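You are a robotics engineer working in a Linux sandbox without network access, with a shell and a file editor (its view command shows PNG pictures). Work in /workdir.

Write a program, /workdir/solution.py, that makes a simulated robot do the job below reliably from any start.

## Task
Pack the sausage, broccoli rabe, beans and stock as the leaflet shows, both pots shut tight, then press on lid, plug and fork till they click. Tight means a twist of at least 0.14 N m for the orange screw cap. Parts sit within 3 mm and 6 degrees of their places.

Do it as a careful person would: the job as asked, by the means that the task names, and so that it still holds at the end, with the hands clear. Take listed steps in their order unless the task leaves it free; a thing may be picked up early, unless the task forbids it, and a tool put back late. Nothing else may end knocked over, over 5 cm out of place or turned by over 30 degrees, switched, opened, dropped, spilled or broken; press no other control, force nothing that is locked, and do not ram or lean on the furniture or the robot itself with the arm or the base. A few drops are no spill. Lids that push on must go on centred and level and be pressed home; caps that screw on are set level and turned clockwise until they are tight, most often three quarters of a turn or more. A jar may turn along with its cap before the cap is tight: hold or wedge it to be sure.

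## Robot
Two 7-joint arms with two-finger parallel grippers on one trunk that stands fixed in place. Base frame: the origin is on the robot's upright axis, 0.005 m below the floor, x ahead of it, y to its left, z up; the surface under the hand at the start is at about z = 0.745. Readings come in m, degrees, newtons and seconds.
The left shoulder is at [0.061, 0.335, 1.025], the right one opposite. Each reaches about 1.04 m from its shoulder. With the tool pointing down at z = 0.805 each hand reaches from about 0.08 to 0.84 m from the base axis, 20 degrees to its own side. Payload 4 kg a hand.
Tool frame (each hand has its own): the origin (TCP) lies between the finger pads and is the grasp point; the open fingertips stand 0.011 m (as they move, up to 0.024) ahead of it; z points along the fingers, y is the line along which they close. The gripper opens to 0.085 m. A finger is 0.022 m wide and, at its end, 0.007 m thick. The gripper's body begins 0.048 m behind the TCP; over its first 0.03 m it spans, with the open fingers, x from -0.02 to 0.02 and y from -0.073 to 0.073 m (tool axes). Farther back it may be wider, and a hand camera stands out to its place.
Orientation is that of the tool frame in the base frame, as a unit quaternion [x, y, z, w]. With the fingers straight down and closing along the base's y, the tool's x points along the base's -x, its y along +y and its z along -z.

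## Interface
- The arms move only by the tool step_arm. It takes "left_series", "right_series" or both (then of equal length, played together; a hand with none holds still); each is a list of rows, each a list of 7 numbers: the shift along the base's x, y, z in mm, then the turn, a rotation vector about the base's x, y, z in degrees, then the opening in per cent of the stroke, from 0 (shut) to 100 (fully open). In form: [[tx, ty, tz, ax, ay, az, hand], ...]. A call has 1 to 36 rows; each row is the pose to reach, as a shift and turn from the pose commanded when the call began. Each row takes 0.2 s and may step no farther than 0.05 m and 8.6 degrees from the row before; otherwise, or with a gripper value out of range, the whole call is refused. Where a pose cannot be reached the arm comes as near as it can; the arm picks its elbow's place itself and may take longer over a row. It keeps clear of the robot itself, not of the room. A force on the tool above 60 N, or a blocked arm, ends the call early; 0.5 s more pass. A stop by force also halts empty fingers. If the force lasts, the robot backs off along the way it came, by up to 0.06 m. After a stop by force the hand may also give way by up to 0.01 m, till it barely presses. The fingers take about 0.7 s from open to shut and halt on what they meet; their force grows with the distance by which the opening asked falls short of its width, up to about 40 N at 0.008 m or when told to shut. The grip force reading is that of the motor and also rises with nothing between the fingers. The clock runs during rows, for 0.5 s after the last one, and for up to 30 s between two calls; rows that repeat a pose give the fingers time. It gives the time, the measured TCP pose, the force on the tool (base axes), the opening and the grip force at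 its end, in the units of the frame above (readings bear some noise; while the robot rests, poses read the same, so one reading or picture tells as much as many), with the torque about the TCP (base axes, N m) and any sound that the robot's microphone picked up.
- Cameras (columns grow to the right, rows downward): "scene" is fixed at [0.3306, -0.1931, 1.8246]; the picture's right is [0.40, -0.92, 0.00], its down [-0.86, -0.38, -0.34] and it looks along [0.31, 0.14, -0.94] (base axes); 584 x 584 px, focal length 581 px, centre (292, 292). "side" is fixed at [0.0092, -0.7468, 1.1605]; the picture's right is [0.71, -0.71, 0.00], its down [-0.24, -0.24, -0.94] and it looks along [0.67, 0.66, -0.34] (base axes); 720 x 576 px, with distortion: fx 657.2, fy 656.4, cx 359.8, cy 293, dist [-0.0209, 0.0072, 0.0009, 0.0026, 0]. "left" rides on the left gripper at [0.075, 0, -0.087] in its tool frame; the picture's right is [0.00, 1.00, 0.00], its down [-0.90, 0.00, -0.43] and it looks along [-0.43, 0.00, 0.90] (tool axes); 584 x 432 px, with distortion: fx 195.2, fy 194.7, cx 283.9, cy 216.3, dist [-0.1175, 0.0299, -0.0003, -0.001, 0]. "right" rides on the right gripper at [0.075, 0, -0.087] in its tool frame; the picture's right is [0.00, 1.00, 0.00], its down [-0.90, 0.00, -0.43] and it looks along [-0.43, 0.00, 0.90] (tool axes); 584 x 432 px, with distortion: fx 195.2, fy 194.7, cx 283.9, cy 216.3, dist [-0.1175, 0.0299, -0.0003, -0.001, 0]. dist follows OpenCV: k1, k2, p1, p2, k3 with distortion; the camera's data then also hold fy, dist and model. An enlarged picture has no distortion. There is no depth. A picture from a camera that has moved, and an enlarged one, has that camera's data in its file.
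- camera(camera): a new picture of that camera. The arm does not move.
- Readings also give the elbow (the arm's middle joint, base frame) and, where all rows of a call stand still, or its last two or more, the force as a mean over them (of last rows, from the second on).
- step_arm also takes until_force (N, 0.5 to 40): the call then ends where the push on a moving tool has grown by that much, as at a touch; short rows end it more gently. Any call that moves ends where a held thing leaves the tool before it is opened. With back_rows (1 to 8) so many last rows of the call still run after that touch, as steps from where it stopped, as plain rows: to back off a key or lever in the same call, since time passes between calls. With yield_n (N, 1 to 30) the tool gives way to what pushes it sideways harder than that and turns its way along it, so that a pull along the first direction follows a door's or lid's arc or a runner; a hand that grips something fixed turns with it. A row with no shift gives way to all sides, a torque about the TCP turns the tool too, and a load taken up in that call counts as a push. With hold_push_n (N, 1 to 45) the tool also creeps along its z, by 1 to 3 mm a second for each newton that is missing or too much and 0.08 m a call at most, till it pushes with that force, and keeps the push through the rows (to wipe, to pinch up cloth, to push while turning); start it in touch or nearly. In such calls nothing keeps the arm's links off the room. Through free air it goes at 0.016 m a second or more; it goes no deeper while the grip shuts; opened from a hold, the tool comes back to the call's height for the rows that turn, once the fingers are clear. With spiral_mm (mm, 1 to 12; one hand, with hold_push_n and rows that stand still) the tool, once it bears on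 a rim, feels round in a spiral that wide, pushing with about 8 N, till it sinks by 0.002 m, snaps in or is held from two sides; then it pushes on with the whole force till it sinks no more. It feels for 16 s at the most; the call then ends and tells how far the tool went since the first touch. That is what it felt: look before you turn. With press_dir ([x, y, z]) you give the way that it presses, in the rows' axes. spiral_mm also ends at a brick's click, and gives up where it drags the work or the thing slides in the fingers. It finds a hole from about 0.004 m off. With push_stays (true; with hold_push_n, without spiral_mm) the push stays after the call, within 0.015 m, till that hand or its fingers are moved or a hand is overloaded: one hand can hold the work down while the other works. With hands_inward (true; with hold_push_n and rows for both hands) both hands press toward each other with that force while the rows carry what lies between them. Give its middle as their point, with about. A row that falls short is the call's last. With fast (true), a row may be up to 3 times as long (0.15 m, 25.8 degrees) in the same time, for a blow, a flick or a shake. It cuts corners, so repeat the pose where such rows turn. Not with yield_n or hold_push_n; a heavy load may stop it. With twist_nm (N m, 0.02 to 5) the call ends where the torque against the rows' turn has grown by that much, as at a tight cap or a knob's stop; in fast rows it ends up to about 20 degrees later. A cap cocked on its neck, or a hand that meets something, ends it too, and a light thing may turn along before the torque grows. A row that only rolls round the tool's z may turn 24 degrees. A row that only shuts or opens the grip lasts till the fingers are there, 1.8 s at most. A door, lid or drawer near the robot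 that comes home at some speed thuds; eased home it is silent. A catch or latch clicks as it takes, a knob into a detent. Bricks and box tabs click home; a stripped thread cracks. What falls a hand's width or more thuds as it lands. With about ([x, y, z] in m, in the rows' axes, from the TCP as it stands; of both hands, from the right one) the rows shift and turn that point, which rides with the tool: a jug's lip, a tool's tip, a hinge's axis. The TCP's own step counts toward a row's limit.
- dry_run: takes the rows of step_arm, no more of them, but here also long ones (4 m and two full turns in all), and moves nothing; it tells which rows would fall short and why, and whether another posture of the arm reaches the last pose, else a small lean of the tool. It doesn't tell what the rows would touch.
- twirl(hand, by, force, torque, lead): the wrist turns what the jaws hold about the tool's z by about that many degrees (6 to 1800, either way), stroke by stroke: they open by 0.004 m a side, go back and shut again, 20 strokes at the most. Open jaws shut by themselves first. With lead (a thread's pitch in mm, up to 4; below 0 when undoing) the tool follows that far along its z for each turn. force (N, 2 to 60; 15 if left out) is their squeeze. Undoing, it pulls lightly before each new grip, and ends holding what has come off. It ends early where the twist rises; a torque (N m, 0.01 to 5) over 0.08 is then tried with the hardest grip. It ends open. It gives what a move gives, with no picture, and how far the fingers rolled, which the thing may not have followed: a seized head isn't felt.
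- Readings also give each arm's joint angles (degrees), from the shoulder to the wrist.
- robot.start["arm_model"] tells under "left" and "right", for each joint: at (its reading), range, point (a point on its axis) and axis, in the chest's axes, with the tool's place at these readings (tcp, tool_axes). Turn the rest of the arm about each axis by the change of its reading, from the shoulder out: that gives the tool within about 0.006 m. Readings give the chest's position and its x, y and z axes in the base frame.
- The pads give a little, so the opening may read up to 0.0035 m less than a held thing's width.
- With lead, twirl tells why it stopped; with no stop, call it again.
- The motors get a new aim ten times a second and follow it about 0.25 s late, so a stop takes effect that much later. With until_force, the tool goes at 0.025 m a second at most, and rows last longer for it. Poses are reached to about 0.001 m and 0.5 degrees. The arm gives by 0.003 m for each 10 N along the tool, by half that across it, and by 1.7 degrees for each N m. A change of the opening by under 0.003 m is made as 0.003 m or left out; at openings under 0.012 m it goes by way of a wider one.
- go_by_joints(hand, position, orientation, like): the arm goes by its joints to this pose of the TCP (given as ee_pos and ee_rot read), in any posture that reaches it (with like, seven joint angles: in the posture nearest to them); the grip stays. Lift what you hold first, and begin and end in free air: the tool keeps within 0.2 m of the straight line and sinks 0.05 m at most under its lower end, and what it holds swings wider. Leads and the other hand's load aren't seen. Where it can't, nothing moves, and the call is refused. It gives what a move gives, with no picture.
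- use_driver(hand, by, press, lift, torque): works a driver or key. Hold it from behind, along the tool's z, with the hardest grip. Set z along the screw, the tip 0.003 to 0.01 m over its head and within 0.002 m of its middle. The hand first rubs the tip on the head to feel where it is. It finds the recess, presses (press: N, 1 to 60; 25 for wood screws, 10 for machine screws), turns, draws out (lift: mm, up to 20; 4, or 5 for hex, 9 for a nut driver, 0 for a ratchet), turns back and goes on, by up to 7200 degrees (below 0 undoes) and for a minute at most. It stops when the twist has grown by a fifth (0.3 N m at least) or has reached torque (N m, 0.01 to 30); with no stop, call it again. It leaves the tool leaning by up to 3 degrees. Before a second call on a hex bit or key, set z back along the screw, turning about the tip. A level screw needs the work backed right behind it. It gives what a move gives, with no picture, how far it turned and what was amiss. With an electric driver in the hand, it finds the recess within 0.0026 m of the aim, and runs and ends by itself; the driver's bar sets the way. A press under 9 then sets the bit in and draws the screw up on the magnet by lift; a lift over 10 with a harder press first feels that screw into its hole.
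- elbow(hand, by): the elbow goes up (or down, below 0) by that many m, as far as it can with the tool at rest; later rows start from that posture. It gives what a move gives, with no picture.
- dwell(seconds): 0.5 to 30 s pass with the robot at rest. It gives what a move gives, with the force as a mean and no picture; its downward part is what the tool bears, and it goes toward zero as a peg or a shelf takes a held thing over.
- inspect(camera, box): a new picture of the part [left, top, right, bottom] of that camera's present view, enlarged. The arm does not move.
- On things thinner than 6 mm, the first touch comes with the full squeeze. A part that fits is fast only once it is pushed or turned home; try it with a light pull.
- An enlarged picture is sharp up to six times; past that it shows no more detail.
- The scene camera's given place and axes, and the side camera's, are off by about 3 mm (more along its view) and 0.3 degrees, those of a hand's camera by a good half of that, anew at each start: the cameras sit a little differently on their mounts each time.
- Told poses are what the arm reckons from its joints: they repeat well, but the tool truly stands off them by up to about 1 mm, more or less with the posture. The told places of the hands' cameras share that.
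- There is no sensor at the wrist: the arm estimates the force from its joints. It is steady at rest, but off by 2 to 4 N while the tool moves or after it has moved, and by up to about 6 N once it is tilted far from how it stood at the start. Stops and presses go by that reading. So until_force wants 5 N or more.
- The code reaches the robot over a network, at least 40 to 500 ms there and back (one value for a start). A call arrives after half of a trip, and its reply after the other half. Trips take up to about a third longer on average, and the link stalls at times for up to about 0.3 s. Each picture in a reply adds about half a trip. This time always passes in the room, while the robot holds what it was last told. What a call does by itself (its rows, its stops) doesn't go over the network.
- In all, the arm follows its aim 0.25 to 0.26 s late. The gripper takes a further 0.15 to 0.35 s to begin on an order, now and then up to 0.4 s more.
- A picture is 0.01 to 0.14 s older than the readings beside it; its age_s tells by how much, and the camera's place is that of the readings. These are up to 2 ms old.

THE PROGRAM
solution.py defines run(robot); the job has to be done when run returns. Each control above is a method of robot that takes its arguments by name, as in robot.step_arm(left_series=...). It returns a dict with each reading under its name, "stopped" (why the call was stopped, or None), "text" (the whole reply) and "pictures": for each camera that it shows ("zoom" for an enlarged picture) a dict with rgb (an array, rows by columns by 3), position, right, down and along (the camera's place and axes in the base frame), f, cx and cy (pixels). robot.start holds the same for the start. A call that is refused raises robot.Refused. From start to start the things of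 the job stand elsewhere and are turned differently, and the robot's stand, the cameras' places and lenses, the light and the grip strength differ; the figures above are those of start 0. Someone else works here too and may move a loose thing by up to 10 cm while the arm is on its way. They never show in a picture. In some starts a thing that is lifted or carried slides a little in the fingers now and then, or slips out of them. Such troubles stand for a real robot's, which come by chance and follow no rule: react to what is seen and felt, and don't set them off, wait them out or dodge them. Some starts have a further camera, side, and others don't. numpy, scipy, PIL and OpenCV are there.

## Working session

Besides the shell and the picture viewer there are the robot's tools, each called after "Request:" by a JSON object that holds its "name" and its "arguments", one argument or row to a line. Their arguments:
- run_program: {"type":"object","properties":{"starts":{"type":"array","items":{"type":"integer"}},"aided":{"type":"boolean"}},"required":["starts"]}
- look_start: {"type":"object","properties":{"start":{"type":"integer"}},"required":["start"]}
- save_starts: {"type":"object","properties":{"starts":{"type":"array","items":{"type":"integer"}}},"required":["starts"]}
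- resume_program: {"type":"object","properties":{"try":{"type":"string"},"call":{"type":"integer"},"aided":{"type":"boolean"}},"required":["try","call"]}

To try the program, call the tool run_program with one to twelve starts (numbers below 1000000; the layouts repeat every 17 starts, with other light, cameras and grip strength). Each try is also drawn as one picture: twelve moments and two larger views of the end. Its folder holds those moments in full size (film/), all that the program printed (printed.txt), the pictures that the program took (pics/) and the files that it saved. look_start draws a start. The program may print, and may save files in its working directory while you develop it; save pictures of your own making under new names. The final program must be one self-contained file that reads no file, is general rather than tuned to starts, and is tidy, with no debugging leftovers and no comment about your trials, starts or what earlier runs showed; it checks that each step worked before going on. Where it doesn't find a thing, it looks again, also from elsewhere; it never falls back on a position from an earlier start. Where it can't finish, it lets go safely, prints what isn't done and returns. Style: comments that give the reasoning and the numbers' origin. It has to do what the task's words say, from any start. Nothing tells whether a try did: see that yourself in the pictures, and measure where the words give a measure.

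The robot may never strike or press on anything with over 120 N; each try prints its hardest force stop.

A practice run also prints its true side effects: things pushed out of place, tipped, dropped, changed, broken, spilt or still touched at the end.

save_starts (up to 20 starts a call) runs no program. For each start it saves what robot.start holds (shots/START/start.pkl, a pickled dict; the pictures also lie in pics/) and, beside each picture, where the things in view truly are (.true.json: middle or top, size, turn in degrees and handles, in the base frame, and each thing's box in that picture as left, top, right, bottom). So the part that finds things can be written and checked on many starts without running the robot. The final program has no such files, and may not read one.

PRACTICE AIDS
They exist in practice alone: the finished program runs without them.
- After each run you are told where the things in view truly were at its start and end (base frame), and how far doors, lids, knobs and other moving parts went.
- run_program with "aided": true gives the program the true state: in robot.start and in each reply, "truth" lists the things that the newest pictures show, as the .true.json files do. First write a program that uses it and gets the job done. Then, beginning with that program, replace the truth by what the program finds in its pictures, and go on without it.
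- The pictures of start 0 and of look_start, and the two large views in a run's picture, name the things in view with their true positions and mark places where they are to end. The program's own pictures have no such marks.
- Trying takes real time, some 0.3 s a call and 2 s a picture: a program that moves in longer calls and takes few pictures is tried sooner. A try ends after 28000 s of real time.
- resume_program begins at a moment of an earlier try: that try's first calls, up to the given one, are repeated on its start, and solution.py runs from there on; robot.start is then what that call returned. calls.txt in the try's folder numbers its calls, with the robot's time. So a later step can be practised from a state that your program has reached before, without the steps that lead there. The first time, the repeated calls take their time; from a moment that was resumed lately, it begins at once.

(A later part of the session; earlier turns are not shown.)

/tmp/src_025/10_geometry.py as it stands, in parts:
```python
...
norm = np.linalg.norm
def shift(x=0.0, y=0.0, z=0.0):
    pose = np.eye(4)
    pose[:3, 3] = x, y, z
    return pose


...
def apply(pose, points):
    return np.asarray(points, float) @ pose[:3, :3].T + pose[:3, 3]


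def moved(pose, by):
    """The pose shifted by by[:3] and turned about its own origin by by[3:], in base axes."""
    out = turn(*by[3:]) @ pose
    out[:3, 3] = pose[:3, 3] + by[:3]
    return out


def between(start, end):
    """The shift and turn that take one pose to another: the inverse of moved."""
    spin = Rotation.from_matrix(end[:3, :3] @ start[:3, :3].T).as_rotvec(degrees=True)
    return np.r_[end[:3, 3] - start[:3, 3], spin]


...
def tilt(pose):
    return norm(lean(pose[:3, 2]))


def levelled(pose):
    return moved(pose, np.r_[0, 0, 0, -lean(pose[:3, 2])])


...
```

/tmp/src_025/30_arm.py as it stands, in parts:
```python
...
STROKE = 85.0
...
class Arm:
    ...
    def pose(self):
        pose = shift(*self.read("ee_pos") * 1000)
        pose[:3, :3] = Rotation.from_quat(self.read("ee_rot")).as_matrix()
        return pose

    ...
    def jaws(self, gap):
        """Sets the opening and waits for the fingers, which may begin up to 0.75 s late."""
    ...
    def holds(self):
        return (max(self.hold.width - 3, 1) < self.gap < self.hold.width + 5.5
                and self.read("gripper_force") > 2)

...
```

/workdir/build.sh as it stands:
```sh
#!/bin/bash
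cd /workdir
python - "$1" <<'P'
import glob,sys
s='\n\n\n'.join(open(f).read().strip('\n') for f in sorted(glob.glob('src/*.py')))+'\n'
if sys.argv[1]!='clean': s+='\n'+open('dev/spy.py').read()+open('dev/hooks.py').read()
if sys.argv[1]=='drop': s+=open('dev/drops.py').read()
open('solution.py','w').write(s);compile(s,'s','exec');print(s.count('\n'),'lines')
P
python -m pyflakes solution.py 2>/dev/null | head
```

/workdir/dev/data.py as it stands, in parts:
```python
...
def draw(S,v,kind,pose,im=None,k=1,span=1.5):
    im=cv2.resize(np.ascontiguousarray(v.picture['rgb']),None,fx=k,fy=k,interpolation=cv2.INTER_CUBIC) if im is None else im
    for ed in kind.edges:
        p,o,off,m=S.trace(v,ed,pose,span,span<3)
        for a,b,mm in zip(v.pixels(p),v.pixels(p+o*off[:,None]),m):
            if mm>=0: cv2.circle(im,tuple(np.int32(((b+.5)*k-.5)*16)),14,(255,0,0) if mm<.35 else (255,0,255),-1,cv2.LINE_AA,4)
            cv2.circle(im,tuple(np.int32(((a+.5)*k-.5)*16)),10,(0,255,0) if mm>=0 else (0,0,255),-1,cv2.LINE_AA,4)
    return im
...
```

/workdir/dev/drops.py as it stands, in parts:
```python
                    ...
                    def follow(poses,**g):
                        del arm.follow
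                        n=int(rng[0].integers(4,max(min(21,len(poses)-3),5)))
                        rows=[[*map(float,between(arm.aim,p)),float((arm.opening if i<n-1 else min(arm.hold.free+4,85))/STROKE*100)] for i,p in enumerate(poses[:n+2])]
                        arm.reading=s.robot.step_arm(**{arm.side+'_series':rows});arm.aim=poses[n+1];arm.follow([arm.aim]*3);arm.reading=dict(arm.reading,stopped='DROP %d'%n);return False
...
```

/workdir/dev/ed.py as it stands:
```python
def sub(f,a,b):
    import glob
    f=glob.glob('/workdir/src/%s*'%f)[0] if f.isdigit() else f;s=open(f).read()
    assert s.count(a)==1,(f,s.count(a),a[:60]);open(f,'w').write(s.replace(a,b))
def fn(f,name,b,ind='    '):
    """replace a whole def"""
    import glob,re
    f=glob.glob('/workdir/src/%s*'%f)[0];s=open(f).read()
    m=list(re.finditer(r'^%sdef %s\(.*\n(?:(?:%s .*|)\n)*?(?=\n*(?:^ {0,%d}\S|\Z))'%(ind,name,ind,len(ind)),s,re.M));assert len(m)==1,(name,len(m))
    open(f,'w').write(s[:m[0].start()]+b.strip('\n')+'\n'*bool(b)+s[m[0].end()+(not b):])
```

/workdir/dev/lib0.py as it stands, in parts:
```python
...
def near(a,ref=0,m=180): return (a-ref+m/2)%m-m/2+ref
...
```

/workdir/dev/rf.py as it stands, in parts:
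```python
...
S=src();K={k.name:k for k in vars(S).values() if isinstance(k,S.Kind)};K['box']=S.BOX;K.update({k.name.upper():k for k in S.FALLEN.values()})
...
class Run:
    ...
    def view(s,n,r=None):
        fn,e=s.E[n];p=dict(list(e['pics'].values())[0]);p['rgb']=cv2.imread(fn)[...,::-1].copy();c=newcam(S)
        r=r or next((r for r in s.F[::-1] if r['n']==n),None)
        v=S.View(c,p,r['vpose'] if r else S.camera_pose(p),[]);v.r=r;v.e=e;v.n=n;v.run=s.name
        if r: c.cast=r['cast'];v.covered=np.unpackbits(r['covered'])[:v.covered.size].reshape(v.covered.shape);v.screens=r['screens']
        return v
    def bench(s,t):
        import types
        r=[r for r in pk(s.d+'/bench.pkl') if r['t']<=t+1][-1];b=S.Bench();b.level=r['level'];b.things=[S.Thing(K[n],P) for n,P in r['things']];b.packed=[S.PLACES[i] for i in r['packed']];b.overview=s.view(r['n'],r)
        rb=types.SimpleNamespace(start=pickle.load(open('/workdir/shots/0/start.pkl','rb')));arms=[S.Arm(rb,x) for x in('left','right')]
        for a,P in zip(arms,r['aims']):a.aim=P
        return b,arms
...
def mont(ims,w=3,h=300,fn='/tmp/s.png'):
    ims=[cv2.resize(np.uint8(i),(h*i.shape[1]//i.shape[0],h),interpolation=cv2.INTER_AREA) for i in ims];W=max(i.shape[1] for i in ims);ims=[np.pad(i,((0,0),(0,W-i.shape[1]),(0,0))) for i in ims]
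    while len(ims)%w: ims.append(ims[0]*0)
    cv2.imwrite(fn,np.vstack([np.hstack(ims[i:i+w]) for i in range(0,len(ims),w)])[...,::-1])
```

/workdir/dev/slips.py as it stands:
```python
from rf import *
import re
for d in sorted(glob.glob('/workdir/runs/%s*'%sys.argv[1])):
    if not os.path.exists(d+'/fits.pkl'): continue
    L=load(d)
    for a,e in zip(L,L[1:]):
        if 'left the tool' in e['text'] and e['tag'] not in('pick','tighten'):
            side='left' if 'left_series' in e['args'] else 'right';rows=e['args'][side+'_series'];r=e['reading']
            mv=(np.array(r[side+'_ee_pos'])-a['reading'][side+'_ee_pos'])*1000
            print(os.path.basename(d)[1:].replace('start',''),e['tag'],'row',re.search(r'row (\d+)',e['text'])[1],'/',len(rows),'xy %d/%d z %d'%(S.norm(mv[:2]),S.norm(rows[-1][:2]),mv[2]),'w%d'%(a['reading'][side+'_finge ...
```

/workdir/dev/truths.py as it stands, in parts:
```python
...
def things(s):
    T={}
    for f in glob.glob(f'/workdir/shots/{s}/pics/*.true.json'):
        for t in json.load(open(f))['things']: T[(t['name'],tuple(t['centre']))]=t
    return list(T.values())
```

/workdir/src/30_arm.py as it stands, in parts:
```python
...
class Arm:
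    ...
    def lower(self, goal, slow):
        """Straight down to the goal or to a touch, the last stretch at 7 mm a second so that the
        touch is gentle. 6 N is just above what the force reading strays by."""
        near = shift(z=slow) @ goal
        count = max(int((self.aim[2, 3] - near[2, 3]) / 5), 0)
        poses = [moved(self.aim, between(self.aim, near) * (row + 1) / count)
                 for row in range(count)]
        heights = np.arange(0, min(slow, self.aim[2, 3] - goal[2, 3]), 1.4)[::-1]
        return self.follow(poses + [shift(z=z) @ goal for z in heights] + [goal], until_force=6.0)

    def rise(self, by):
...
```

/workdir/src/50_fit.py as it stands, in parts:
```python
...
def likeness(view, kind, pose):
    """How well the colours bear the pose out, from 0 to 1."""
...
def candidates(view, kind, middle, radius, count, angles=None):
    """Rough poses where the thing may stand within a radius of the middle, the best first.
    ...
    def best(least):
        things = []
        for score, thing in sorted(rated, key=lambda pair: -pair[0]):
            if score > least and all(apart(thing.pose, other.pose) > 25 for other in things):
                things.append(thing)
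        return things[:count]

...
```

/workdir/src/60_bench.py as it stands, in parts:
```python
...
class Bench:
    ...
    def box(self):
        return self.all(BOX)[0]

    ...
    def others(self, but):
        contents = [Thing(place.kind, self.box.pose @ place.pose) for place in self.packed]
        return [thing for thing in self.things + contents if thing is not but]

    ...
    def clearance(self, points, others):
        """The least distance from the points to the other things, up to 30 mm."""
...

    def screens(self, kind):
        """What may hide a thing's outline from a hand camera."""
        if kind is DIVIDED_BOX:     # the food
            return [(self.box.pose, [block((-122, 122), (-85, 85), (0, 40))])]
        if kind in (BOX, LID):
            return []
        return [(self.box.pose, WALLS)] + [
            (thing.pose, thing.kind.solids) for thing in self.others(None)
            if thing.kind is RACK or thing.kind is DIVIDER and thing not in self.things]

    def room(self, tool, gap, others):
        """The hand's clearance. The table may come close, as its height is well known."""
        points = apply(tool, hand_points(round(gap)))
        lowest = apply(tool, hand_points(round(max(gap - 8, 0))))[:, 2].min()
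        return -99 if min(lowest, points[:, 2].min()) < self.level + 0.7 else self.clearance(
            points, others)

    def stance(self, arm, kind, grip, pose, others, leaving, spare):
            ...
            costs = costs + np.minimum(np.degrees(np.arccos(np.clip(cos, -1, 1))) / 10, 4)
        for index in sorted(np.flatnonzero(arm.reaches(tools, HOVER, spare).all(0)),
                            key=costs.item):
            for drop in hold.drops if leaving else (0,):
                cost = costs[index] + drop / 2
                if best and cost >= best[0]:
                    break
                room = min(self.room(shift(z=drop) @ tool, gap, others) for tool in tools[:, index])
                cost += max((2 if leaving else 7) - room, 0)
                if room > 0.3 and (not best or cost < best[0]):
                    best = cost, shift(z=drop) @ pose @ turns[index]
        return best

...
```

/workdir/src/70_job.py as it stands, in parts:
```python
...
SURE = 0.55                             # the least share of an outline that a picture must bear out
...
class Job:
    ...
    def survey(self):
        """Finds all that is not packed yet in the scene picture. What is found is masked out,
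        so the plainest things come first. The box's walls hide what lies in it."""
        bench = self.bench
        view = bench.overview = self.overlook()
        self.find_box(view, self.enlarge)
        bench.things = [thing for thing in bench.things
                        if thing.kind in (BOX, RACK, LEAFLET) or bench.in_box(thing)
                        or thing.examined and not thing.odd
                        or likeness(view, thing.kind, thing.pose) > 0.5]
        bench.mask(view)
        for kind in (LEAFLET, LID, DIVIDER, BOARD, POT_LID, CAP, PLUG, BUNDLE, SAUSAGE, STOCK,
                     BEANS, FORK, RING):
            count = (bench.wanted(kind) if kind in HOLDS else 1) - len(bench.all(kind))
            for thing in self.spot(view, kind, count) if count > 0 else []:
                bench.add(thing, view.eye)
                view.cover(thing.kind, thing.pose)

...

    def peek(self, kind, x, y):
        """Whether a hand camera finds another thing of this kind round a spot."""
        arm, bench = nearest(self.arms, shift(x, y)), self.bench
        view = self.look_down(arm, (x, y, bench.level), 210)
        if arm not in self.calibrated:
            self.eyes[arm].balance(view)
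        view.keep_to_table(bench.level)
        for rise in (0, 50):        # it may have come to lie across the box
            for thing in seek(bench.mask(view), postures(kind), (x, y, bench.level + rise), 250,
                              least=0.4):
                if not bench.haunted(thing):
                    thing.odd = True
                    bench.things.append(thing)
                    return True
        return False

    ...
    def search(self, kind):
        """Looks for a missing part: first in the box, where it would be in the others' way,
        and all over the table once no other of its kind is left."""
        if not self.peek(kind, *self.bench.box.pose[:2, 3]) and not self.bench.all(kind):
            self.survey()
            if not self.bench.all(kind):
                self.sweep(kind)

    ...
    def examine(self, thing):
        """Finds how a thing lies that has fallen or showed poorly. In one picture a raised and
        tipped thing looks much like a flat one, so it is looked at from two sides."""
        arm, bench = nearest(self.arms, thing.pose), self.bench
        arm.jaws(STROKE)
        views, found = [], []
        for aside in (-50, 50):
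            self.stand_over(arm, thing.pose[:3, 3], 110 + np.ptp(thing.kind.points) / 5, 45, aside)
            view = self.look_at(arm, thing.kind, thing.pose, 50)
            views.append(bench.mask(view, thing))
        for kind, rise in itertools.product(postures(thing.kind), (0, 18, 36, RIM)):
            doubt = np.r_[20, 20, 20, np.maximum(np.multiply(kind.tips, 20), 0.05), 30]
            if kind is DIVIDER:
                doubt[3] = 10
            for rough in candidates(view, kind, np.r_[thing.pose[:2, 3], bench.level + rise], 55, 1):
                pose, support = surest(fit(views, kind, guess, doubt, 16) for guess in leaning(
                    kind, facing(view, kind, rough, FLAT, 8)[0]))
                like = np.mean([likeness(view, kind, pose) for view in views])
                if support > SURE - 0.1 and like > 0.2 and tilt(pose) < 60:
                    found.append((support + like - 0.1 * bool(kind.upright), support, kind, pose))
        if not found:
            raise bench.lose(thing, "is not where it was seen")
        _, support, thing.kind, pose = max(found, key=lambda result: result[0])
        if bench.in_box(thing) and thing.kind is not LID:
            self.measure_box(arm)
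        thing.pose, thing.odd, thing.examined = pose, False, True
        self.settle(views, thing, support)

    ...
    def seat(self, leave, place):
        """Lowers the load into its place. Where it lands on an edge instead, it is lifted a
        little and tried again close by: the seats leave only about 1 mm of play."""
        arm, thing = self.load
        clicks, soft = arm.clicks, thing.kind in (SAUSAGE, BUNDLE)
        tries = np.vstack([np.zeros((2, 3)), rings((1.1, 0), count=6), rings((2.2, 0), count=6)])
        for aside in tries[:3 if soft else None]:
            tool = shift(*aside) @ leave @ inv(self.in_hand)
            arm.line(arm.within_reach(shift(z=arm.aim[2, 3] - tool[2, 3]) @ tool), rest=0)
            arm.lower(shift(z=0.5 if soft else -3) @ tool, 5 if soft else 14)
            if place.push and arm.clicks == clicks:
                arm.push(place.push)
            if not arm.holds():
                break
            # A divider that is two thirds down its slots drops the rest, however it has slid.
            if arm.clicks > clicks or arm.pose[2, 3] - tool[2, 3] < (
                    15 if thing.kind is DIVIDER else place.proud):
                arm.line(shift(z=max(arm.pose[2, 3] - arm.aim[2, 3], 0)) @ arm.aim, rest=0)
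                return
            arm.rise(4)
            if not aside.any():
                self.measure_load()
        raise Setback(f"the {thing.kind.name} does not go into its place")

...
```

```bash
cd /workdir/dev && cat > show.py <<'EOF'
from rf import *
ims=[]
for a in sys.argv[1:]:
    if 'start' in a: R=Run(a);continue
    n=int(a.strip('r'));n=max(k for k in R.E if k<=n);v=R.view(n);r=v.r
    im=draw(S,v,S.DIVIDED_BOX if r['kind']=='box' and r['screens'] else K[r['kind']],r['pose']) if r and 'r' not in a and r['kind'] in K else v.picture['rgb'].copy()
    if r: im[cv2.morphologyEx(v.covered,cv2.MORPH_GRADIENT,np.ones((3,3),np.uint8))>0]=(255,0,255)
    cv2.putText(im,str(n),(5,20),0,.7,(255,255,0),2);ims.append(im)
mont(ims,2 if len(ims) in(2,4) else min(3,len(ims)),400 if len(ims)<3 else 300)
EOF
python show.py 026_start6 219 026_start14 636 026_start10 187 026_start2 782
```

```text
(no output)
```

View /tmp/s.png

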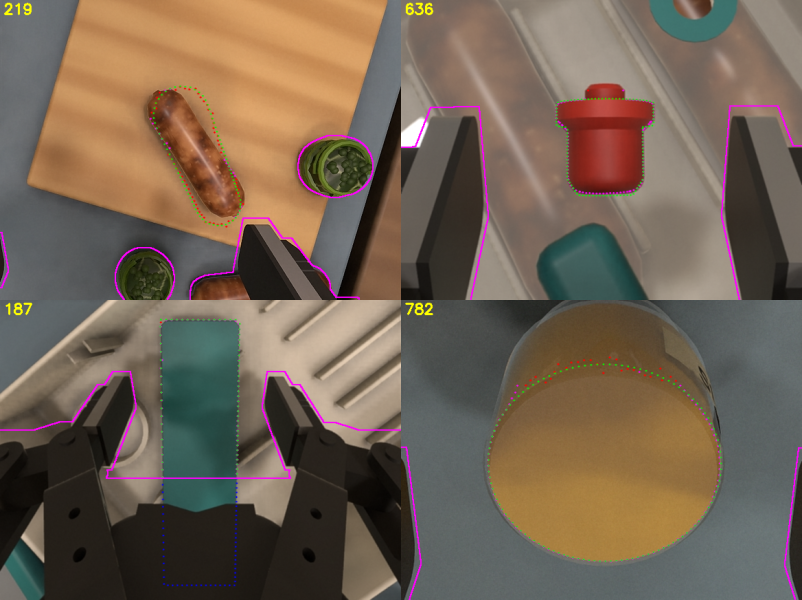

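```bash
cd /workdir && cat > /tmp/e2.py <<'EOF'
import sys;sys.path.insert(0,'/workdir/dev')
from ed import *
sub('30','''        near = shift(z=slow) @ goal
        count = max(int((self.aim[2, 3] - near[2, 3]) / 5), 0)
        poses = [moved(self.aim, between(self.aim, near) * (row + 1) / count)
                 for row in range(count)]
        heights = np.arange(0, min(slow, self.aim[2, 3] - goal[2, 3]), 1.4)[::-1]
        return self.follow(poses + [shift(z=z) @ goal for z in heights] + [goal], until_force=6.0)
''','''        slow = np.clip(self.aim[2, 3] - goal[2, 3], 0, slow)
        poses = [shift(z=height) @ goal for height in np.arange(0, slow, 1.4)[::-1]]
        return self.follow(self.towards(shift(z=slow) @ goal, 5) + poses + [goal], until_force=6.0)
''')
fn('30','line','''
    def towards(self, goal, step):
        way = between(self.aim, goal)
        count = int(max(norm(way[:3]) / step, norm(way[3:]) / 7)) + 1
        return [moved(self.aim, way * (row + 1) / count) for row in range(count)]

    def line(self, goal, step=15.0, rest=1, **guards):
        """Goes straight to the goal and rests there for some rows, as the arm follows late."""
        return self.follow(self.towards(goal, step) + [goal] * rest, **guards)
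''')
sub('60','''                cost += max((2 if leaving else 7) - room, 0)
                if room > 0.3 and (not best or cost < best[0]):
''','''                cost += max((2 if leaving else 7) - room, 0)
                if room > 0.3 and (not best or cost < best[0]) and (
                        leaving or self.room(tools[0, index], hold.width, others) > -0.5):
''')
sub('70','''or likeness(view, thing.kind, thing.pose) > 0.5]''','''or likeness(view, thing.kind, thing.pose) > 0.3]''')
sub('70','''            for rough in candidates(view, kind, np.r_[thing.pose[:2, 3], bench.level + rise], 55, 1):
''','''            roughs = candidates(view, kind, np.r_[thing.pose[:2, 3], bench.level + rise], 55, 1)
            for rough in roughs + [levelled(thing.pose)] * (kind is thing.kind and not rise):
''')
sub('70','''                if support > SURE - 0.1 and like > 0.2 and tilt(pose) < 60:
                    found.append((support + like - 0.1 * bool(kind.upright), support, kind, pose))
''','''                if support > SURE - 0.1 and like > 0.2 and bench.bears(thing, kind, pose):
                    found.append((support + like - 0.1 * bool(kind.upright) - tilt(pose) / 300,
                                  support, kind, pose))
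''')
sub('60','''    def screens(self, kind):''','''    def bears(self, thing, kind, pose):
        """Whether a thing could rest so: flat on the table, or else on or against something."""
        shell = apply(pose, kind.shell)
        height, slack = shell[:, 2].min() - self.level, 5 + 4 * kind.rough
        return tilt(pose) < 60 and height > -slack and (
            height < slack and tilt(pose) < 12 or self.clearance(shell, self.others(thing)) < slack)

    def screens(self, kind):''')
sub('70','''                if not arm.holds():
                    self.load = None
''','''                if not arm.holds():     # it has fallen, most likely not far
                    self.load = None
                    self.bench.things.remove(thing)
                    arm.jaws(STROKE)
                    self.peek(thing.kind, *arm.aim[:2, 3], 130)
''')
sub('70','''    def peek(self, kind, x, y):''','''    def peek(self, kind, x, y, radius=250):''')
sub('70','''(x, y, bench.level + rise), 250,''','''(x, y, bench.level + rise), radius,''')
sub('70','''self.peek(kind, *self.bench.box.pose[:2, 3])''','''self.peek(kind, *self.bench.box.pose[:2, 3], 190)''')
EOF
python /tmp/e2.py && ./build.sh dev; python dev/slips.py | tail -20
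```

```text
2257 linesTraceback (most recent call last):
  File "/workdir/dev/slips.py", line 3, in <module>
    for d in sorted(glob.glob('/workdir/runs/%s*'%sys.argv[1])):
                                                  ~~~~~~~~^^^
IndexError: list index out of range
```

Request:
{"name": "run_program", "arguments": {
  "starts": [200,201,202,203,204,205,206,207,208,209,210,211],
  "aided": true
}}

```text
start 200: the program ran to its end; ended at 1021 s after 563 calls; force stops 0; side effects: none; picture: runs/027_start200/film.png
truly, at the start (base frame, m): supper box middle [0.725, 0.134, 0.766], turned -79.0 degrees; divider middle [0.538, 0.122, 0.766], turned 13.0 degrees; divider middle [0.577, 0.131, 0.766], turned 13.0 degrees; browned sausage middle [0.643, -0.294, 0.757], turned 29.0 degrees; broccoli rabe bundle middle [0.547, -0.314, 0.752], turned -139.0 degrees; browned sausage middle [0.807, -0.281, 0.757], turned 113.0 degrees; broccoli rabe bundle middle [0.81, -0.192, 0.764], turned 102.0 degrees; browned sausage middle [0.622, -0.093, 0.76], turned -142.0 degrees; broccoli rabe bundle middle [0.898, -0.124, 0.752], turned -57.0 degrees; white bean pot middle [0.502, -0.012, 0.756], turned 51.0 degrees; chicken stock pot middle [0.525, -0.101, 0.76], turned 72.0 degrees; green pot lid middle [0.553, -0.196, 0.745], turned -161.0 degrees; orange screw cap middle [0.584, -0.005, 0.745], turned 14.0 degrees; box lid middle [0.637, 0.356, 0.755], turned 11.0 degrees; vent plug middle [0.454, 0.418, 0.748], turned 30.0 degrees; travel fork middle [0.553, 0.499, 0.744], turned -157.0 degrees
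truly, at the end (base frame, m): supper box middle [0.726, 0.134, 0.766], turned -79.0 degrees; divider middle [0.723, 0.149, 0.765], turned 101.0 degrees; divider middle [0.737, 0.082, 0.765], turned 101.0 degrees; browned sausage middle [0.659, 0.192, 0.754], turned 101.0 degrees; broccoli rabe bundle middle [0.73, 0.116, 0.756], turned -156.0 degrees; browned sausage middle [0.766, 0.213, 0.754], turned 101.0 degrees; broccoli rabe bundle middle [0.782, 0.128, 0.756], turned 156.0 degrees; browned sausage middle [0.713, 0.203, 0.754], turned 101.0 degrees; broccoli rabe bundle middle [0.677, 0.105, 0.756], turned -26.0 degrees; white bean pot middle [0.783, 0.055, 0.76], turned 38.0 degrees; chicken stock pot middle [0.701, 0.039, 0.764], turned 29.0 degrees; green pot lid middle [0.783, 0.055, 0.775], turned -174.0 degrees; orange screw cap middle [0.701, 0.039, 0.783], turned -117.0 degrees; box lid middle [0.726, 0.134, 0.803], turned -79.0 degrees; vent plug middle [0.756, 0.212, 0.805], turned 15.0 degrees; travel fork middle [0.677, 0.114, 0.805], turned -78.0 degrees

start 201: the program ran to its end; ended at 996 s after 495 calls; force stops 0; side effects: none; picture: runs/027_start201/film.png
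truly, at the start (base frame, m): supper box middle [0.741, -0.133, 0.774], turned -115.0 degrees; divider middle [0.563, -0.035, 0.774], turned -13.0 degrees; divider middle [0.602, -0.044, 0.774], turned -13.0 degrees; browned sausage middle [0.784, -0.409, 0.766], turned -14.0 degrees; broccoli rabe bundle middle [0.517, -0.426, 0.76], turned -146.0 degrees; browned sausage middle [0.515, -0.332, 0.758], turned 124.0 degrees; broccoli rabe bundle middle [0.413, -0.46, 0.76], turned 112.0 degrees; browned sausage middle [0.669, -0.49, 0.77], turned 18.0 degrees; broccoli rabe bundle middle [0.792, -0.539, 0.76], turned -44.0 degrees; white bean pot middle [0.544, -0.208, 0.764], turned -17.0 degrees; chicken stock pot middle [0.489, -0.137, 0.768], turned 166.0 degrees; green pot lid middle [0.496, -0.379, 0.753], turned -103.0 degrees; orange screw cap middle [0.413, -0.414, 0.753], turned -57.0 degrees; box lid middle [0.783, 0.149, 0.763], turned -10.0 degrees; vent plug middle [0.516, -0.014, 0.755], turned -17.0 degrees; travel fork middle [0.626, 0.277, 0.752], turned -118.0 degrees
truly, at the end (base frame, m): supper box middle [0.74, -0.134, 0.774], turned -116.0 degrees; divider middle [0.717, -0.182, 0.773], turned -115.0 degrees; divider middle [0.747, -0.121, 0.773], turned -116.0 degrees; browned sausage middle [0.82, -0.095, 0.762], turned 64.0 degrees; broccoli rabe bundle middle [0.683, -0.128, 0.764], turned -78.0 degrees; browned sausage middle [0.77, -0.072, 0.762], turned -115.0 degrees; broccoli rabe bundle middle [0.732, -0.151, 0.764], turned -172.0 degrees; browned sausage middle [0.722, -0.047, 0.762], turned 64.0 degrees; broccoli rabe bundle middle [0.782, -0.175, 0.764], turned -10.0 degrees; white bean pot middle [0.738, -0.232, 0.768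], turned 6.0 degrees; chicken stock pot middle [0.663, -0.196, 0.772], turned 110.0 degrees; green pot lid middle [0.738, -0.232, 0.783], turned 61.0 degrees; orange screw cap middle [0.663, -0.196, 0.791], turned -108.0 degrees; box lid middle [0.74, -0.134, 0.811], turned -115.0 degrees; vent plug middle [0.811, -0.09, 0.812], turned -31.0 degrees; travel fork middle [0.689, -0.121, 0.812], turned -116.0 degrees

start 202: the program ran to its end; ended at 1526 s after 802 calls; force stops 0; side effects: sb rabe2 on the floor; sb rabe2 broken; picture: runs/027_start202/film.png
truly, at the start (base frame, m): supper box middle [0.65, 0.124, 0.771], turned 81.0 degrees; divider middle [0.435, 0.115, 0.771], turned 22.0 degrees; divider middle [0.472, 0.129, 0.771], turned 22.0 degrees; browned sausage middle [0.508, -0.137, 0.755], turned -89.0 degrees; broccoli rabe bundle middle [0.409, -0.225, 0.757], turned 80.0 degrees; browned sausage middle [0.614, -0.141, 0.767], turned 125.0 degrees; broccoli rabe bundle middle [0.772, -0.262, 0.757], turned 98.0 degrees; browned sausage middle [0.717, -0.094, 0.767], turned -175.0 degrees; broccoli rabe bundle middle [0.727, -0.158, 0.769], turned -149.0 degrees; white bean pot middle [0.463, -0.047, 0.761], turned -80.0 degrees; chicken stock pot middle [0.492, -0.265, 0.765], turned 44.0 degrees; green pot lid middle [0.458, -0.152, 0.75], turned -81.0 degrees; orange screw cap middle [0.39, -0.076, 0.75], turned 78.0 degrees; box lid middle [0.63, 0.429, 0.76], turned -176.0 degrees; vent plug middle [0.467, 0.327, 0.753], turned -173.0 degrees; travel fork middle [0.456, 0.463, 0.749], turned -88.0 degrees
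truly, at the end (base frame, m): supper box middle [0.65, 0.123, 0.771], turned 81.0 degrees; divider middle [0.658, 0.175, 0.77], turned 81.0 degrees; divider middle [0.647, 0.108, 0.77], turned 81.0 degrees; browned sausage middle [0.693, 0.046, 0.759], turned -97.0 degrees; broccoli rabe bundle middle [0.599, 0.148, 0.761], turned 83.0 degrees; browned sausage middle [0.64, 0.054, 0.759], turned -98.0 degrees; broccoli rabe bundle middle [0.653, 0.139, 0.761], turned 173.0 degrees; browned sausage middle [0.586, 0.062, 0.759], turned -98.0 degrees; broccoli rabe bundle middle [0.201, -0.529, 0.017], turned 120.0 degrees; white bean pot middle [0.463, -0.047, 0.761], turned -80.0 degrees; chicken stock pot middle [0.492, -0.265, 0.765], turned 44.0 degrees; green pot lid middle [0.458, -0.152, 0.75], turned -81.0 degrees; orange screw cap middle [0.39, -0.076, 0.75], turned 78.0 degrees; box lid middle [0.63, 0.429, 0.76], turned -176.0 degrees; vent plug middle [0.467, 0.327, 0.753], turned -173.0 degrees; travel fork middle [0.456, 0.463, 0.749], turned -88.0 degrees
Not done: broccoli rabe, bean pot, stock pot, green lid, orange cap, box lid, plug, fork

start 203: the program ran to its end; ended at 925 s after 514 calls; force stops 0; side effects: none; picture: runs/027_start203/film.png
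truly, at the start (base frame, m): supper box middle [0.653, 0.156, 0.777], turned -61.0 degrees; divider middle [0.464, 0.127, 0.777], turned 11.0 degrees; divider middle [0.503, 0.135, 0.777], turned 11.0 degrees; browned sausage middle [0.729, -0.241, 0.761], turned -164.0 degrees; broccoli rabe bundle middle [0.569, -0.151, 0.763], turned 154.0 degrees; browned sausage middle [0.689, -0.049, 0.773], turned 119.0 degrees; broccoli rabe bundle middle [0.676, -0.188, 0.775], turned -96.0 degrees; browned sausage middle [0.774, -0.018, 0.773], turned 162.0 degrees; broccoli rabe bundle middle [0.858, -0.086, 0.763], turned -149.0 degrees; white bean pot middle [0.523, -0.027, 0.767], turned -15.0 degrees; chicken stock pot middle [0.424, 0.058, 0.771], turned 87.0 degrees; green pot lid middle [0.482, -0.167, 0.756], turned 3.0 degrees; orange screw cap middle [0.579, -0.251, 0.756], turned 108.0 degrees; box lid middle [0.569, 0.446, 0.766], turned 17.0 degrees; vent plug middle [0.402, 0.204, 0.759], turned -102.0 degrees; travel fork middle [0.347, 0.5, 0.755], turned -71.0 degrees
truly, at the end (base frame, m): supper box middle [0.652, 0.156, 0.777], turned -61.0 degrees; divider middle [0.645, 0.168, 0.776], turned 119.0 degrees; divider middle [0.678, 0.11, 0.776], turned 119.0 degrees; browned sausage middle [0.666, 0.243, 0.765], turned 119.0 degrees; broccoli rabe bundle middle [0.614, 0.113, 0.767], turned -177.0 degrees; browned sausage middle [0.618, 0.216, 0.765], turned 119.0 degrees; broccoli rabe bundle middle [0.662, 0.14, 0.767], turned -96.0 degrees; browned sausage middle [0.57, 0.19, 0.766], turned 119.0 degrees; broccoli rabe bundle middle [0.709, 0.165, 0.767], turned -103.0 degrees; white bean pot middle [0.729, 0.097, 0.771], turned -17.0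 degrees; chicken stock pot middle [0.658, 0.057, 0.775], turned 44.0 degrees; green pot lid middle [0.729, 0.097, 0.786], turned 19.0 degrees; orange screw cap middle [0.658, 0.057, 0.794], turned -20.0 degrees; box lid middle [0.652, 0.156, 0.814], turned -61.0 degrees; vent plug middle [0.658, 0.239, 0.816], turned -92.0 degrees; travel fork middle [0.611, 0.122, 0.815], turned -61.0 degrees

start 204: the program ran to its end; ended at 1039 s after 562 calls; force stops 0; side effects: none; picture: runs/027_start204/film.png
truly, at the start (base frame, m): supper box middle [0.692, -0.08, 0.771], turned -100.0 degrees; divider middle [0.549, 0.041, 0.771], turned -12.0 degrees; divider middle [0.588, 0.033, 0.771], turned -12.0 degrees; browned sausage middle [0.505, -0.4, 0.755], turned 122.0 degrees; broccoli rabe bundle middle [0.789, -0.318, 0.76], turned -110.0 degrees; browned sausage middle [0.48, -0.261, 0.755], turned -158.0 degrees; broccoli rabe bundle middle [0.576, -0.307, 0.769], turned -67.0 degrees; browned sausage middle [0.76, -0.256, 0.767], turned 173.0 degrees; broccoli rabe bundle middle [0.764, -0.436, 0.762], turned 152.0 degrees; white bean pot middle [0.534, -0.101, 0.761], turned -109.0 degrees; chicken stock pot middle [0.49, -0.181, 0.765], turned -43.0 degrees; green pot lid middle [0.497, -0.307, 0.75], turned -100.0 degrees; orange screw cap middle [0.45, -0.377, 0.75], turned -98.0 degrees; box lid middle [0.778, 0.177, 0.76], turned -10.0 degrees; vent plug middle [0.489, 0.036, 0.753], turned -122.0 degrees; travel fork middle [0.555, 0.33, 0.749], turned -86.0 degrees
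truly, at the end (base frame, m): supper box middle [0.692, -0.079, 0.771], turned -100.0 degrees; divider middle [0.683, -0.132, 0.77], turned -101.0 degrees; divider middle [0.695, -0.064, 0.77], turned -100.0 degrees; browned sausage middle [0.652, -0.001, 0.759], turned -100.0 degrees; broccoli rabe bundle middle [0.738, -0.11, 0.761], turned -78.0 degrees; browned sausage middle [0.759, -0.02, 0.759], turned -100.0 degrees; broccoli rabe bundle middle [0.637, -0.086, 0.761], turned -31.0 degrees; browned sausage middle [0.704, -0.01, 0.759], turned -101.0 degrees; broccoli rabe bundle middle [0.689, -0.098, 0.761], turned -158.0 degrees; white bean pot middle [0.715, -0.174, 0.765], turned -83.0 degrees; chicken stock pot middle [0.634, -0.159, 0.769], turned -74.0 degrees; green pot lid middle [0.715, -0.174, 0.78], turned -35.0 degrees; orange screw cap middle [0.634, -0.159, 0.788], turned -135.0 degrees; box lid middle [0.692, -0.079, 0.808], turned -100.0 degrees; vent plug middle [0.749, -0.019, 0.81], turned -143.0 degrees; travel fork middle [0.639, -0.08, 0.81], turned -100.0 degrees
Not done: a broccoli rabe sits a little off its place

start 205: the program ran to its end; ended at 1408 s after 719 calls; force stops 0; side effects: none; picture: runs/027_start205/film.png
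truly, at the start (base frame, m): supper box middle [0.746, 0.083, 0.759], turned -91.0 degrees; divider middle [0.537, 0.128, 0.759], turned -2.0 degrees; divider middle [0.577, 0.127, 0.759], turned -2.0 degrees; browned sausage middle [0.654, -0.27, 0.755], turned -96.0 degrees; broccoli rabe bundle middle [0.596, -0.172, 0.749], turned 77.0 degrees; browned sausage middle [0.564, -0.273, 0.743], turned -178.0 degrees; broccoli rabe bundle middle [0.72, -0.081, 0.75], turned -173.0 degrees; browned sausage middle [0.851, -0.291, 0.743], turned -107.0 degrees; broccoli rabe bundle middle [0.716, -0.158, 0.757], turned 133.0 degrees; white bean pot middle [0.502, -0.001, 0.749], turned -179.0 degrees; chicken stock pot middle [0.562, -0.085, 0.753], turned -176.0 degrees; green pot lid middle [0.557, -0.204, 0.738], turned 174.0 degrees; orange screw cap middle [0.5, -0.13, 0.738], turned -91.0 degrees; box lid middle [0.695, 0.334, 0.748], turned -2.0 degrees; vent plug middle [0.47, 0.277, 0.739], turned -117.0 degrees; travel fork middle [0.502, 0.394, 0.737], turned -87.0 degrees
truly, at the end (base frame, m): supper box middle [0.745, 0.084, 0.759], turned -91.0 degrees; divider middle [0.747, 0.098, 0.758], turned 89.0 degrees; divider middle [0.744, 0.031, 0.758], turned 89.0 degrees; browned sausage middle [0.694, 0.154, 0.747], turned -91.0 degrees; broccoli rabe bundle middle [0.691, 0.065, 0.749], turned 60.0 degrees; browned sausage middle [0.748, 0.153, 0.747], turned 88.0 degrees; broccoli rabe bundle middle [0.746, 0.064, 0.749], turned 147.0 degrees; browned sausage middle [0.803, 0.152, 0.748], turned -91.0 degrees; broccoli rabe bundle middle [0.8, 0.063, 0.749], turned 171.0 degrees; white bean pot middle [0.784, -0.006, 0.753], turned 151.0 degrees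; chicken stock pot middle [0.701, -0.004, 0.757], turned 149.0 degrees; green pot lid middle [0.784, -0.006, 0.768], turned 161.0 degrees; orange screw cap middle [0.701, -0.004, 0.776], turned 146.0 degrees; box lid middle [0.745, 0.084, 0.796], turned -91.0 degrees; vent plug middle [0.792, 0.153, 0.798], turned 133.0 degrees; travel fork middle [0.693, 0.075, 0.797], turned -91.0 degrees

start 206: the program ran to its end; ended at 818 s after 487 calls; force stops 0; side effects: none; picture: runs/027_start206/film.png
truly, at the start (base frame, m): supper box middle [0.558, 0.132, 0.768], turned -83.0 degrees; divider middle [0.369, 0.15, 0.768], turned 17.0 degrees; divider middle [0.407, 0.161, 0.768], turned 17.0 degrees; browned sausage middle [0.57, -0.097, 0.765], turned -71.0 degrees; broccoli rabe bundle middle [0.626, -0.215, 0.766], turned 145.0 degrees; browned sausage middle [0.651, -0.059, 0.765], turned 103.0 degrees; broccoli rabe bundle middle [0.407, -0.286, 0.754], turned 139.0 degrees; browned sausage middle [0.755, -0.106, 0.761], turned 31.0 degrees; broccoli rabe bundle middle [0.471, -0.078, 0.754], turned 6.0 degrees; white bean pot middle [0.343, -0.072, 0.758], turned 155.0 degrees; chicken stock pot middle [0.418, 0.008, 0.762], turned -87.0 degrees; green pot lid middle [0.406, -0.159, 0.748], turned -113.0 degrees; orange screw cap middle [0.433, -0.241, 0.748], turned -65.0 degrees; box lid middle [0.498, 0.385, 0.757], turned 14.0 degrees; vent plug middle [0.321, 0.322, 0.75], turned -130.0 degrees; travel fork middle [0.284, 0.416, 0.747], turned 116.0 degrees
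truly, at the end (base frame, m): supper box middle [0.559, 0.132, 0.768], turned -83.0 degrees; divider middle [0.557, 0.147, 0.767], turned 97.0 degrees; divider middle [0.566, 0.08, 0.767], turned 97.0 degrees; browned sausage middle [0.55, 0.2, 0.757], turned -82.0 degrees; broccoli rabe bundle middle [0.508, 0.107, 0.758], turned -178.0 degrees; browned sausage middle [0.604, 0.209, 0.757], turned -83.0 degrees; broccoli rabe bundle middle [0.615, 0.121, 0.758], turned -169.0 degrees; browned sausage middle [0.497, 0.195, 0.757], turned 98.0 degrees; broccoli rabe bundle middle [0.562, 0.113, 0.758], turned 11.0 degrees; white bean pot middle [0.611, 0.049, 0.762], turned 164.0 degrees; chicken stock pot middle [0.529, 0.039, 0.766], turned -133.0 degrees; green pot lid middle [0.611, 0.049, 0.778], turned -114.0 degrees; orange screw cap middle [0.529, 0.039, 0.785], turned -106.0 degrees; box lid middle [0.559, 0.132, 0.805], turned -83.0 degrees; vent plug middle [0.594, 0.208, 0.807], turned -124.0 degrees; travel fork middle [0.508, 0.116, 0.807], turned -83.0 degrees

start 207: the program ran to its end; ended at 935 s after 552 calls; force stops 0; side effects: none; picture: runs/027_start207/film.png
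truly, at the start (base frame, m): supper box middle [0.607, 0.002, 0.768], turned -94.0 degrees; divider middle [0.419, 0.044, 0.768], turned -9.0 degrees; divider middle [0.459, 0.038, 0.768], turned -9.0 degrees; browned sausage middle [0.405, -0.342, 0.753], turned 127.0 degrees; broccoli rabe bundle middle [0.406, -0.199, 0.758], turned 54.0 degrees; browned sausage middle [0.545, -0.193, 0.765], turned 150.0 degrees; broccoli rabe bundle middle [0.707, -0.29, 0.754], turned -146.0 degrees; browned sausage middle [0.627, -0.255, 0.765], turned -90.0 degrees; broccoli rabe bundle middle [0.485, -0.291, 0.766], turned -90.0 degrees; white bean pot middle [0.35, -0.102, 0.758], turned 7.0 degrees; chicken stock pot middle [0.458, -0.101, 0.762], turned 158.0 degrees; green pot lid middle [0.361, -0.183, 0.748], turned -110.0 degrees; orange screw cap middle [0.391, -0.382, 0.748], turned -115.0 degrees; box lid middle [0.557, 0.281, 0.757], turned 89.0 degrees; vent plug middle [0.38, 0.38, 0.75], turned 131.0 degrees; travel fork middle [0.387, 0.281, 0.747], turned 80.0 degrees
truly, at the end (base frame, m): supper box middle [0.607, 0.003, 0.768], turned -94.0 degrees; divider middle [0.604, -0.05, 0.767], turned -94.0 degrees; divider middle [0.609, 0.017, 0.767], turned 86.0 degrees; browned sausage middle [0.558, 0.077, 0.757], turned -94.0 degrees; broccoli rabe bundle middle [0.406, -0.199, 0.758], turned 54.0 degrees; browned sausage middle [0.554, -0.272, 0.765], turned 144.0 degrees; broccoli rabe bundle middle [0.707, -0.29, 0.754], turned -146.0 degrees; browned sausage middle [0.613, 0.073, 0.757], turned -94.0 degrees; broccoli rabe bundle middle [0.485, -0.291, 0.766], turned -90.0 degrees; white bean pot middle [0.35, -0.102, 0.758], turned 7.0 degrees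; chicken stock pot middle [0.458, -0.101, 0.762], turned 158.0 degrees; green pot lid middle [0.361, -0.183, 0.748], turned -110.0 degrees; orange screw cap middle [0.391, -0.382, 0.748], turned -115.0 degrees; box lid middle [0.557, 0.281, 0.757], turned 89.0 degrees; vent plug middle [0.38, 0.38, 0.75], turned 131.0 degrees; travel fork middle [0.387, 0.281, 0.747], turned 80.0 degrees
Not done: sausage, broccoli rabe, broccoli rabe, broccoli rabe, bean pot, stock pot, green lid, orange cap, box lid, plug, fork

start 208: the program ran to its end; ended at 1397 s after 634 calls; force stops 0; side effects: none; picture: runs/027_start208/film.png
truly, at the start (base frame, m): supper box middle [0.741, 0.306, 0.767], turned 104.0 degrees; divider middle [0.503, 0.309, 0.767], turned 9.0 degrees; divider middle [0.543, 0.315, 0.767], turned 9.0 degrees; browned sausage middle [0.667, 0.077, 0.764], turned 162.0 degrees; broccoli rabe bundle middle [0.943, -0.012, 0.753], turned 117.0 degrees; browned sausage middle [0.54, 0.004, 0.752], turned 79.0 degrees; broccoli rabe bundle middle [0.877, -0.041, 0.765], turned 26.0 degrees; browned sausage middle [0.775, 0.164, 0.752], turned -161.0 degrees; broccoli rabe bundle middle [0.629, -0.017, 0.753], turned -84.0 degrees; white bean pot middle [0.62, 0.174, 0.757], turned 39.0 degrees; chicken stock pot middle [0.575, -0.132, 0.761], turned -92.0 degrees; green pot lid middle [0.65, -0.106, 0.747], turned 108.0 degrees; orange screw cap middle [0.539, 0.176, 0.747], turned 45.0 degrees; box lid middle [0.62, 0.592, 0.756], turned 105.0 degrees; vent plug middle [0.396, 0.574, 0.749], turned 136.0 degrees; travel fork middle [0.443, 0.505, 0.746], turned 15.0 degrees
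truly, at the end (base frame, m): supper box middle [0.709, 0.332, 0.767], turned 104.0 degrees; divider middle [0.697, 0.383, 0.766], turned 104.0 degrees; divider middle [0.714, 0.317, 0.766], turned 104.0 degrees; browned sausage middle [0.726, 0.263, 0.756], turned 104.0 degrees; broccoli rabe bundle middle [0.757, 0.363, 0.757], turned 112.0 degrees; browned sausage middle [0.673, 0.25, 0.756], turned 104.0 degrees; broccoli rabe bundle middle [0.705, 0.349, 0.757], turned 57.0 degrees; browned sausage middle [0.78, 0.276, 0.756], turned 104.0 degrees; broccoli rabe bundle middle [0.653, 0.336, 0.757], turned -86.0 degrees; white bean pot middle [0.649, 0.409, 0.761], turned 3.0 degrees; chicken stock pot middle [0.729, 0.428, 0.765], turned -80.0 degrees; green pot lid middle [0.65, -0.106, 0.747], turned 108.0 degrees; orange screw cap middle [0.533, 0.083, 0.747], turned 45.0 degrees; box lid middle [0.62, 0.592, 0.756], turned 105.0 degrees; vent plug middle [0.396, 0.574, 0.749], turned 136.0 degrees; travel fork middle [0.443, 0.505, 0.746], turned 15.0 degrees
Not done: green lid, orange cap, box lid, plug, fork

start 209: the program ran to its end; ended at 943 s after 495 calls; force stops 0; side effects: none; picture: runs/027_start209/film.png
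truly, at the start (base frame, m): supper box middle [0.711, 0.108, 0.758], turned -82.0 degrees; divider middle [0.536, 0.085, 0.758], turned -6.0 degrees; divider middle [0.576, 0.081, 0.758], turned -6.0 degrees; browned sausage middle [0.744, -0.26, 0.755], turned 141.0 degrees; broccoli rabe bundle middle [0.493, -0.12, 0.744], turned 142.0 degrees; browned sausage middle [0.912, -0.228, 0.749], turned 154.0 degrees; broccoli rabe bundle middle [0.566, -0.333, 0.744], turned -105.0 degrees; browned sausage middle [0.759, -0.122, 0.755], turned 111.0 degrees; broccoli rabe bundle middle [0.612, -0.173, 0.744], turned 100.0 degrees; white bean pot middle [0.455, 0.134, 0.748], turned -96.0 degrees; chicken stock pot middle [0.545, -0.257, 0.752], turned -2.0 degrees; green pot lid middle [0.608, -0.102, 0.738], turned -180.0 degrees; orange screw cap middle [0.645, -0.245, 0.738], turned 106.0 degrees; box lid middle [0.639, 0.396, 0.747], turned 180.0 degrees; vent plug middle [0.41, 0.387, 0.74], turned 59.0 degrees; travel fork middle [0.466, 0.351, 0.737], turned -87.0 degrees
truly, at the end (base frame, m): supper box middle [0.71, 0.108, 0.758], turned -82.0 degrees; divider middle [0.709, 0.123, 0.757], turned 98.0 degrees; divider middle [0.718, 0.056, 0.757], turned 98.0 degrees; browned sausage middle [0.647, 0.17, 0.747], turned -82.0 degrees; broccoli rabe bundle middle [0.659, 0.082, 0.748], turned 149.0 degrees; browned sausage middle [0.754, 0.185, 0.747], turned 98.0 degrees; broccoli rabe bundle middle [0.768, 0.098, 0.748], turned -40.0 degrees; browned sausage middle [0.701, 0.177, 0.747], turned 98.0 degrees; broccoli rabe bundle middle [0.713, 0.09, 0.748], turned 150.0 degrees; white bean pot middle [0.762, 0.025, 0.752], turned -115.0 degrees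; chicken stock pot middle [0.681, 0.014, 0.756], turned -8.0 degrees; green pot lid middle [0.762, 0.025, 0.768], turned 170.0 degrees; orange screw cap middle [0.681, 0.014, 0.775], turned -57.0 degrees; box lid middle [0.71, 0.108, 0.795], turned -82.0 degrees; vent plug middle [0.745, 0.184, 0.797], turned 35.0 degrees; travel fork middle [0.66, 0.091, 0.797], turned -82.0 degrees

start 210: the program ran to its end; ended at 829 s after 438 calls; force stops 0; side effects: none; picture: runs/027_start210/film.png
truly, at the start (base frame, m): supper box middle [0.573, 0.218, 0.771], turned -70.0 degrees; divider middle [0.37, 0.197, 0.771], turned 15.0 degrees; divider middle [0.408, 0.207, 0.771], turned 15.0 degrees; browned sausage middle [0.518, -0.197, 0.756], turned 125.0 degrees; broccoli rabe bundle middle [0.488, -0.121, 0.757], turned 151.0 degrees; browned sausage middle [0.58, -0.108, 0.768], turned -118.0 degrees; broccoli rabe bundle middle [0.388, -0.079, 0.757], turned 11.0 degrees; browned sausage middle [0.766, -0.066, 0.756], turned -103.0 degrees; broccoli rabe bundle middle [0.615, -0.195, 0.769], turned 19.0 degrees; white bean pot middle [0.448, 0.076, 0.761], turned 174.0 degrees; chicken stock pot middle [0.386, 0.003, 0.765], turned -76.0 degrees; green pot lid middle [0.375, -0.161, 0.751], turned 60.0 degrees; orange screw cap middle [0.476, -0.22, 0.751], turned -78.0 degrees; box lid middle [0.45, 0.481, 0.76], turned 18.0 degrees; vent plug middle [0.286, 0.243, 0.753], turned 115.0 degrees; travel fork middle [0.272, 0.409, 0.75], turned 105.0 degrees
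truly, at the end (base frame, m): supper box middle [0.574, 0.218, 0.771], turned -70.0 degrees; divider middle [0.569, 0.232, 0.77], turned 110.0 degrees; divider middle [0.592, 0.168, 0.77], turned 110.0 degrees; browned sausage middle [0.601, 0.301, 0.76], turned 110.0 degrees; broccoli rabe bundle middle [0.529, 0.182, 0.761], turned 170.0 degrees; browned sausage middle [0.551, 0.283, 0.76], turned -70.0 degrees; broccoli rabe bundle middle [0.581, 0.199, 0.761], turned 27.0 degrees; browned sausage middle [0.5, 0.266, 0.76], turned -70.0 degrees; broccoli rabe bundle middle [0.632, 0.217, 0.761], turned 40.0 degrees; white bean pot middle [0.641, 0.148, 0.765], turned 164.0 degrees; chicken stock pot middle [0.565, 0.12, 0.769], turned -107.0 degrees; green pot lid middle [0.641, 0.148, 0.781], turned 81.0 degrees; orange screw cap middle [0.565, 0.12, 0.788], turned 180.0 degrees; box lid middle [0.574, 0.218, 0.808], turned -70.0 degrees; vent plug middle [0.592, 0.299, 0.81], turned 123.0 degrees; travel fork middle [0.528, 0.191, 0.81], turned -70.0 degrees

start 211: the program ran to its end; ended at 949 s after 555 calls; force stops 0; side effects: none; picture: runs/027_start211/film.png
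truly, at the start (base frame, m): supper box middle [0.664, 0.083, 0.773], turned -96.0 degrees; divider middle [0.471, 0.076, 0.773], turned 9.0 degrees; divider middle [0.511, 0.082, 0.773], turned 9.0 degrees; browned sausage middle [0.552, -0.162, 0.77], turned 79.0 degrees; broccoli rabe bundle middle [0.657, -0.23, 0.771], turned 72.0 degrees; browned sausage middle [0.64, -0.129, 0.77], turned -163.0 degrees; broccoli rabe bundle middle [0.367, -0.281, 0.759], turned 30.0 degrees; browned sausage middle [0.723, -0.223, 0.77], turned 82.0 degrees; broccoli rabe bundle middle [0.789, -0.261, 0.759], turned 177.0 degrees; white bean pot middle [0.472, -0.07, 0.763], turned 2.0 degrees; chicken stock pot middle [0.391, -0.157, 0.767], turned -109.0 degrees; green pot lid middle [0.472, -0.162, 0.753], turned -96.0 degrees; orange screw cap middle [0.393, -0.324, 0.753], turned -138.0 degrees; box lid middle [0.658, 0.323, 0.762], turned -6.0 degrees; vent plug middle [0.404, 0.013, 0.755], turned 159.0 degrees; travel fork middle [0.566, 0.466, 0.752], turned 1.0 degrees
truly, at the end (base frame, m): supper box middle [0.666, 0.083, 0.773], turned -96.0 degrees; divider middle [0.668, 0.097, 0.772], turned 84.0 degrees; divider middle [0.661, 0.03, 0.772], turned 84.0 degrees; browned sausage middle [0.673, 0.152, 0.762], turned 84.0 degrees; broccoli rabe bundle middle [0.611, 0.07, 0.763], turned 90.0 degrees; browned sausage middle [0.621, 0.158, 0.762], turned -96.0 degrees; broccoli rabe bundle middle [0.665, 0.064, 0.763], turned -142.0 degrees; browned sausage middle [0.728, 0.147, 0.762], turned 84.0 degrees; broccoli rabe bundle middle [0.718, 0.058, 0.763], turned -140.0 degrees; white bean pot middle [0.697, -0.01, 0.767], turned 22.0 degrees; chicken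 stock pot middle [0.614, -0.001, 0.771], turned -154.0 degrees; green pot lid middle [0.697, -0.01, 0.783], turned -74.0 degrees; orange screw cap middle [0.614, -0.001, 0.79], turned 174.0 degrees; box lid middle [0.666, 0.083, 0.81], turned -96.0 degrees; vent plug middle [0.718, 0.148, 0.812], turned -177.0 degrees; travel fork middle [0.613, 0.078, 0.812], turned -96.0 degrees
```

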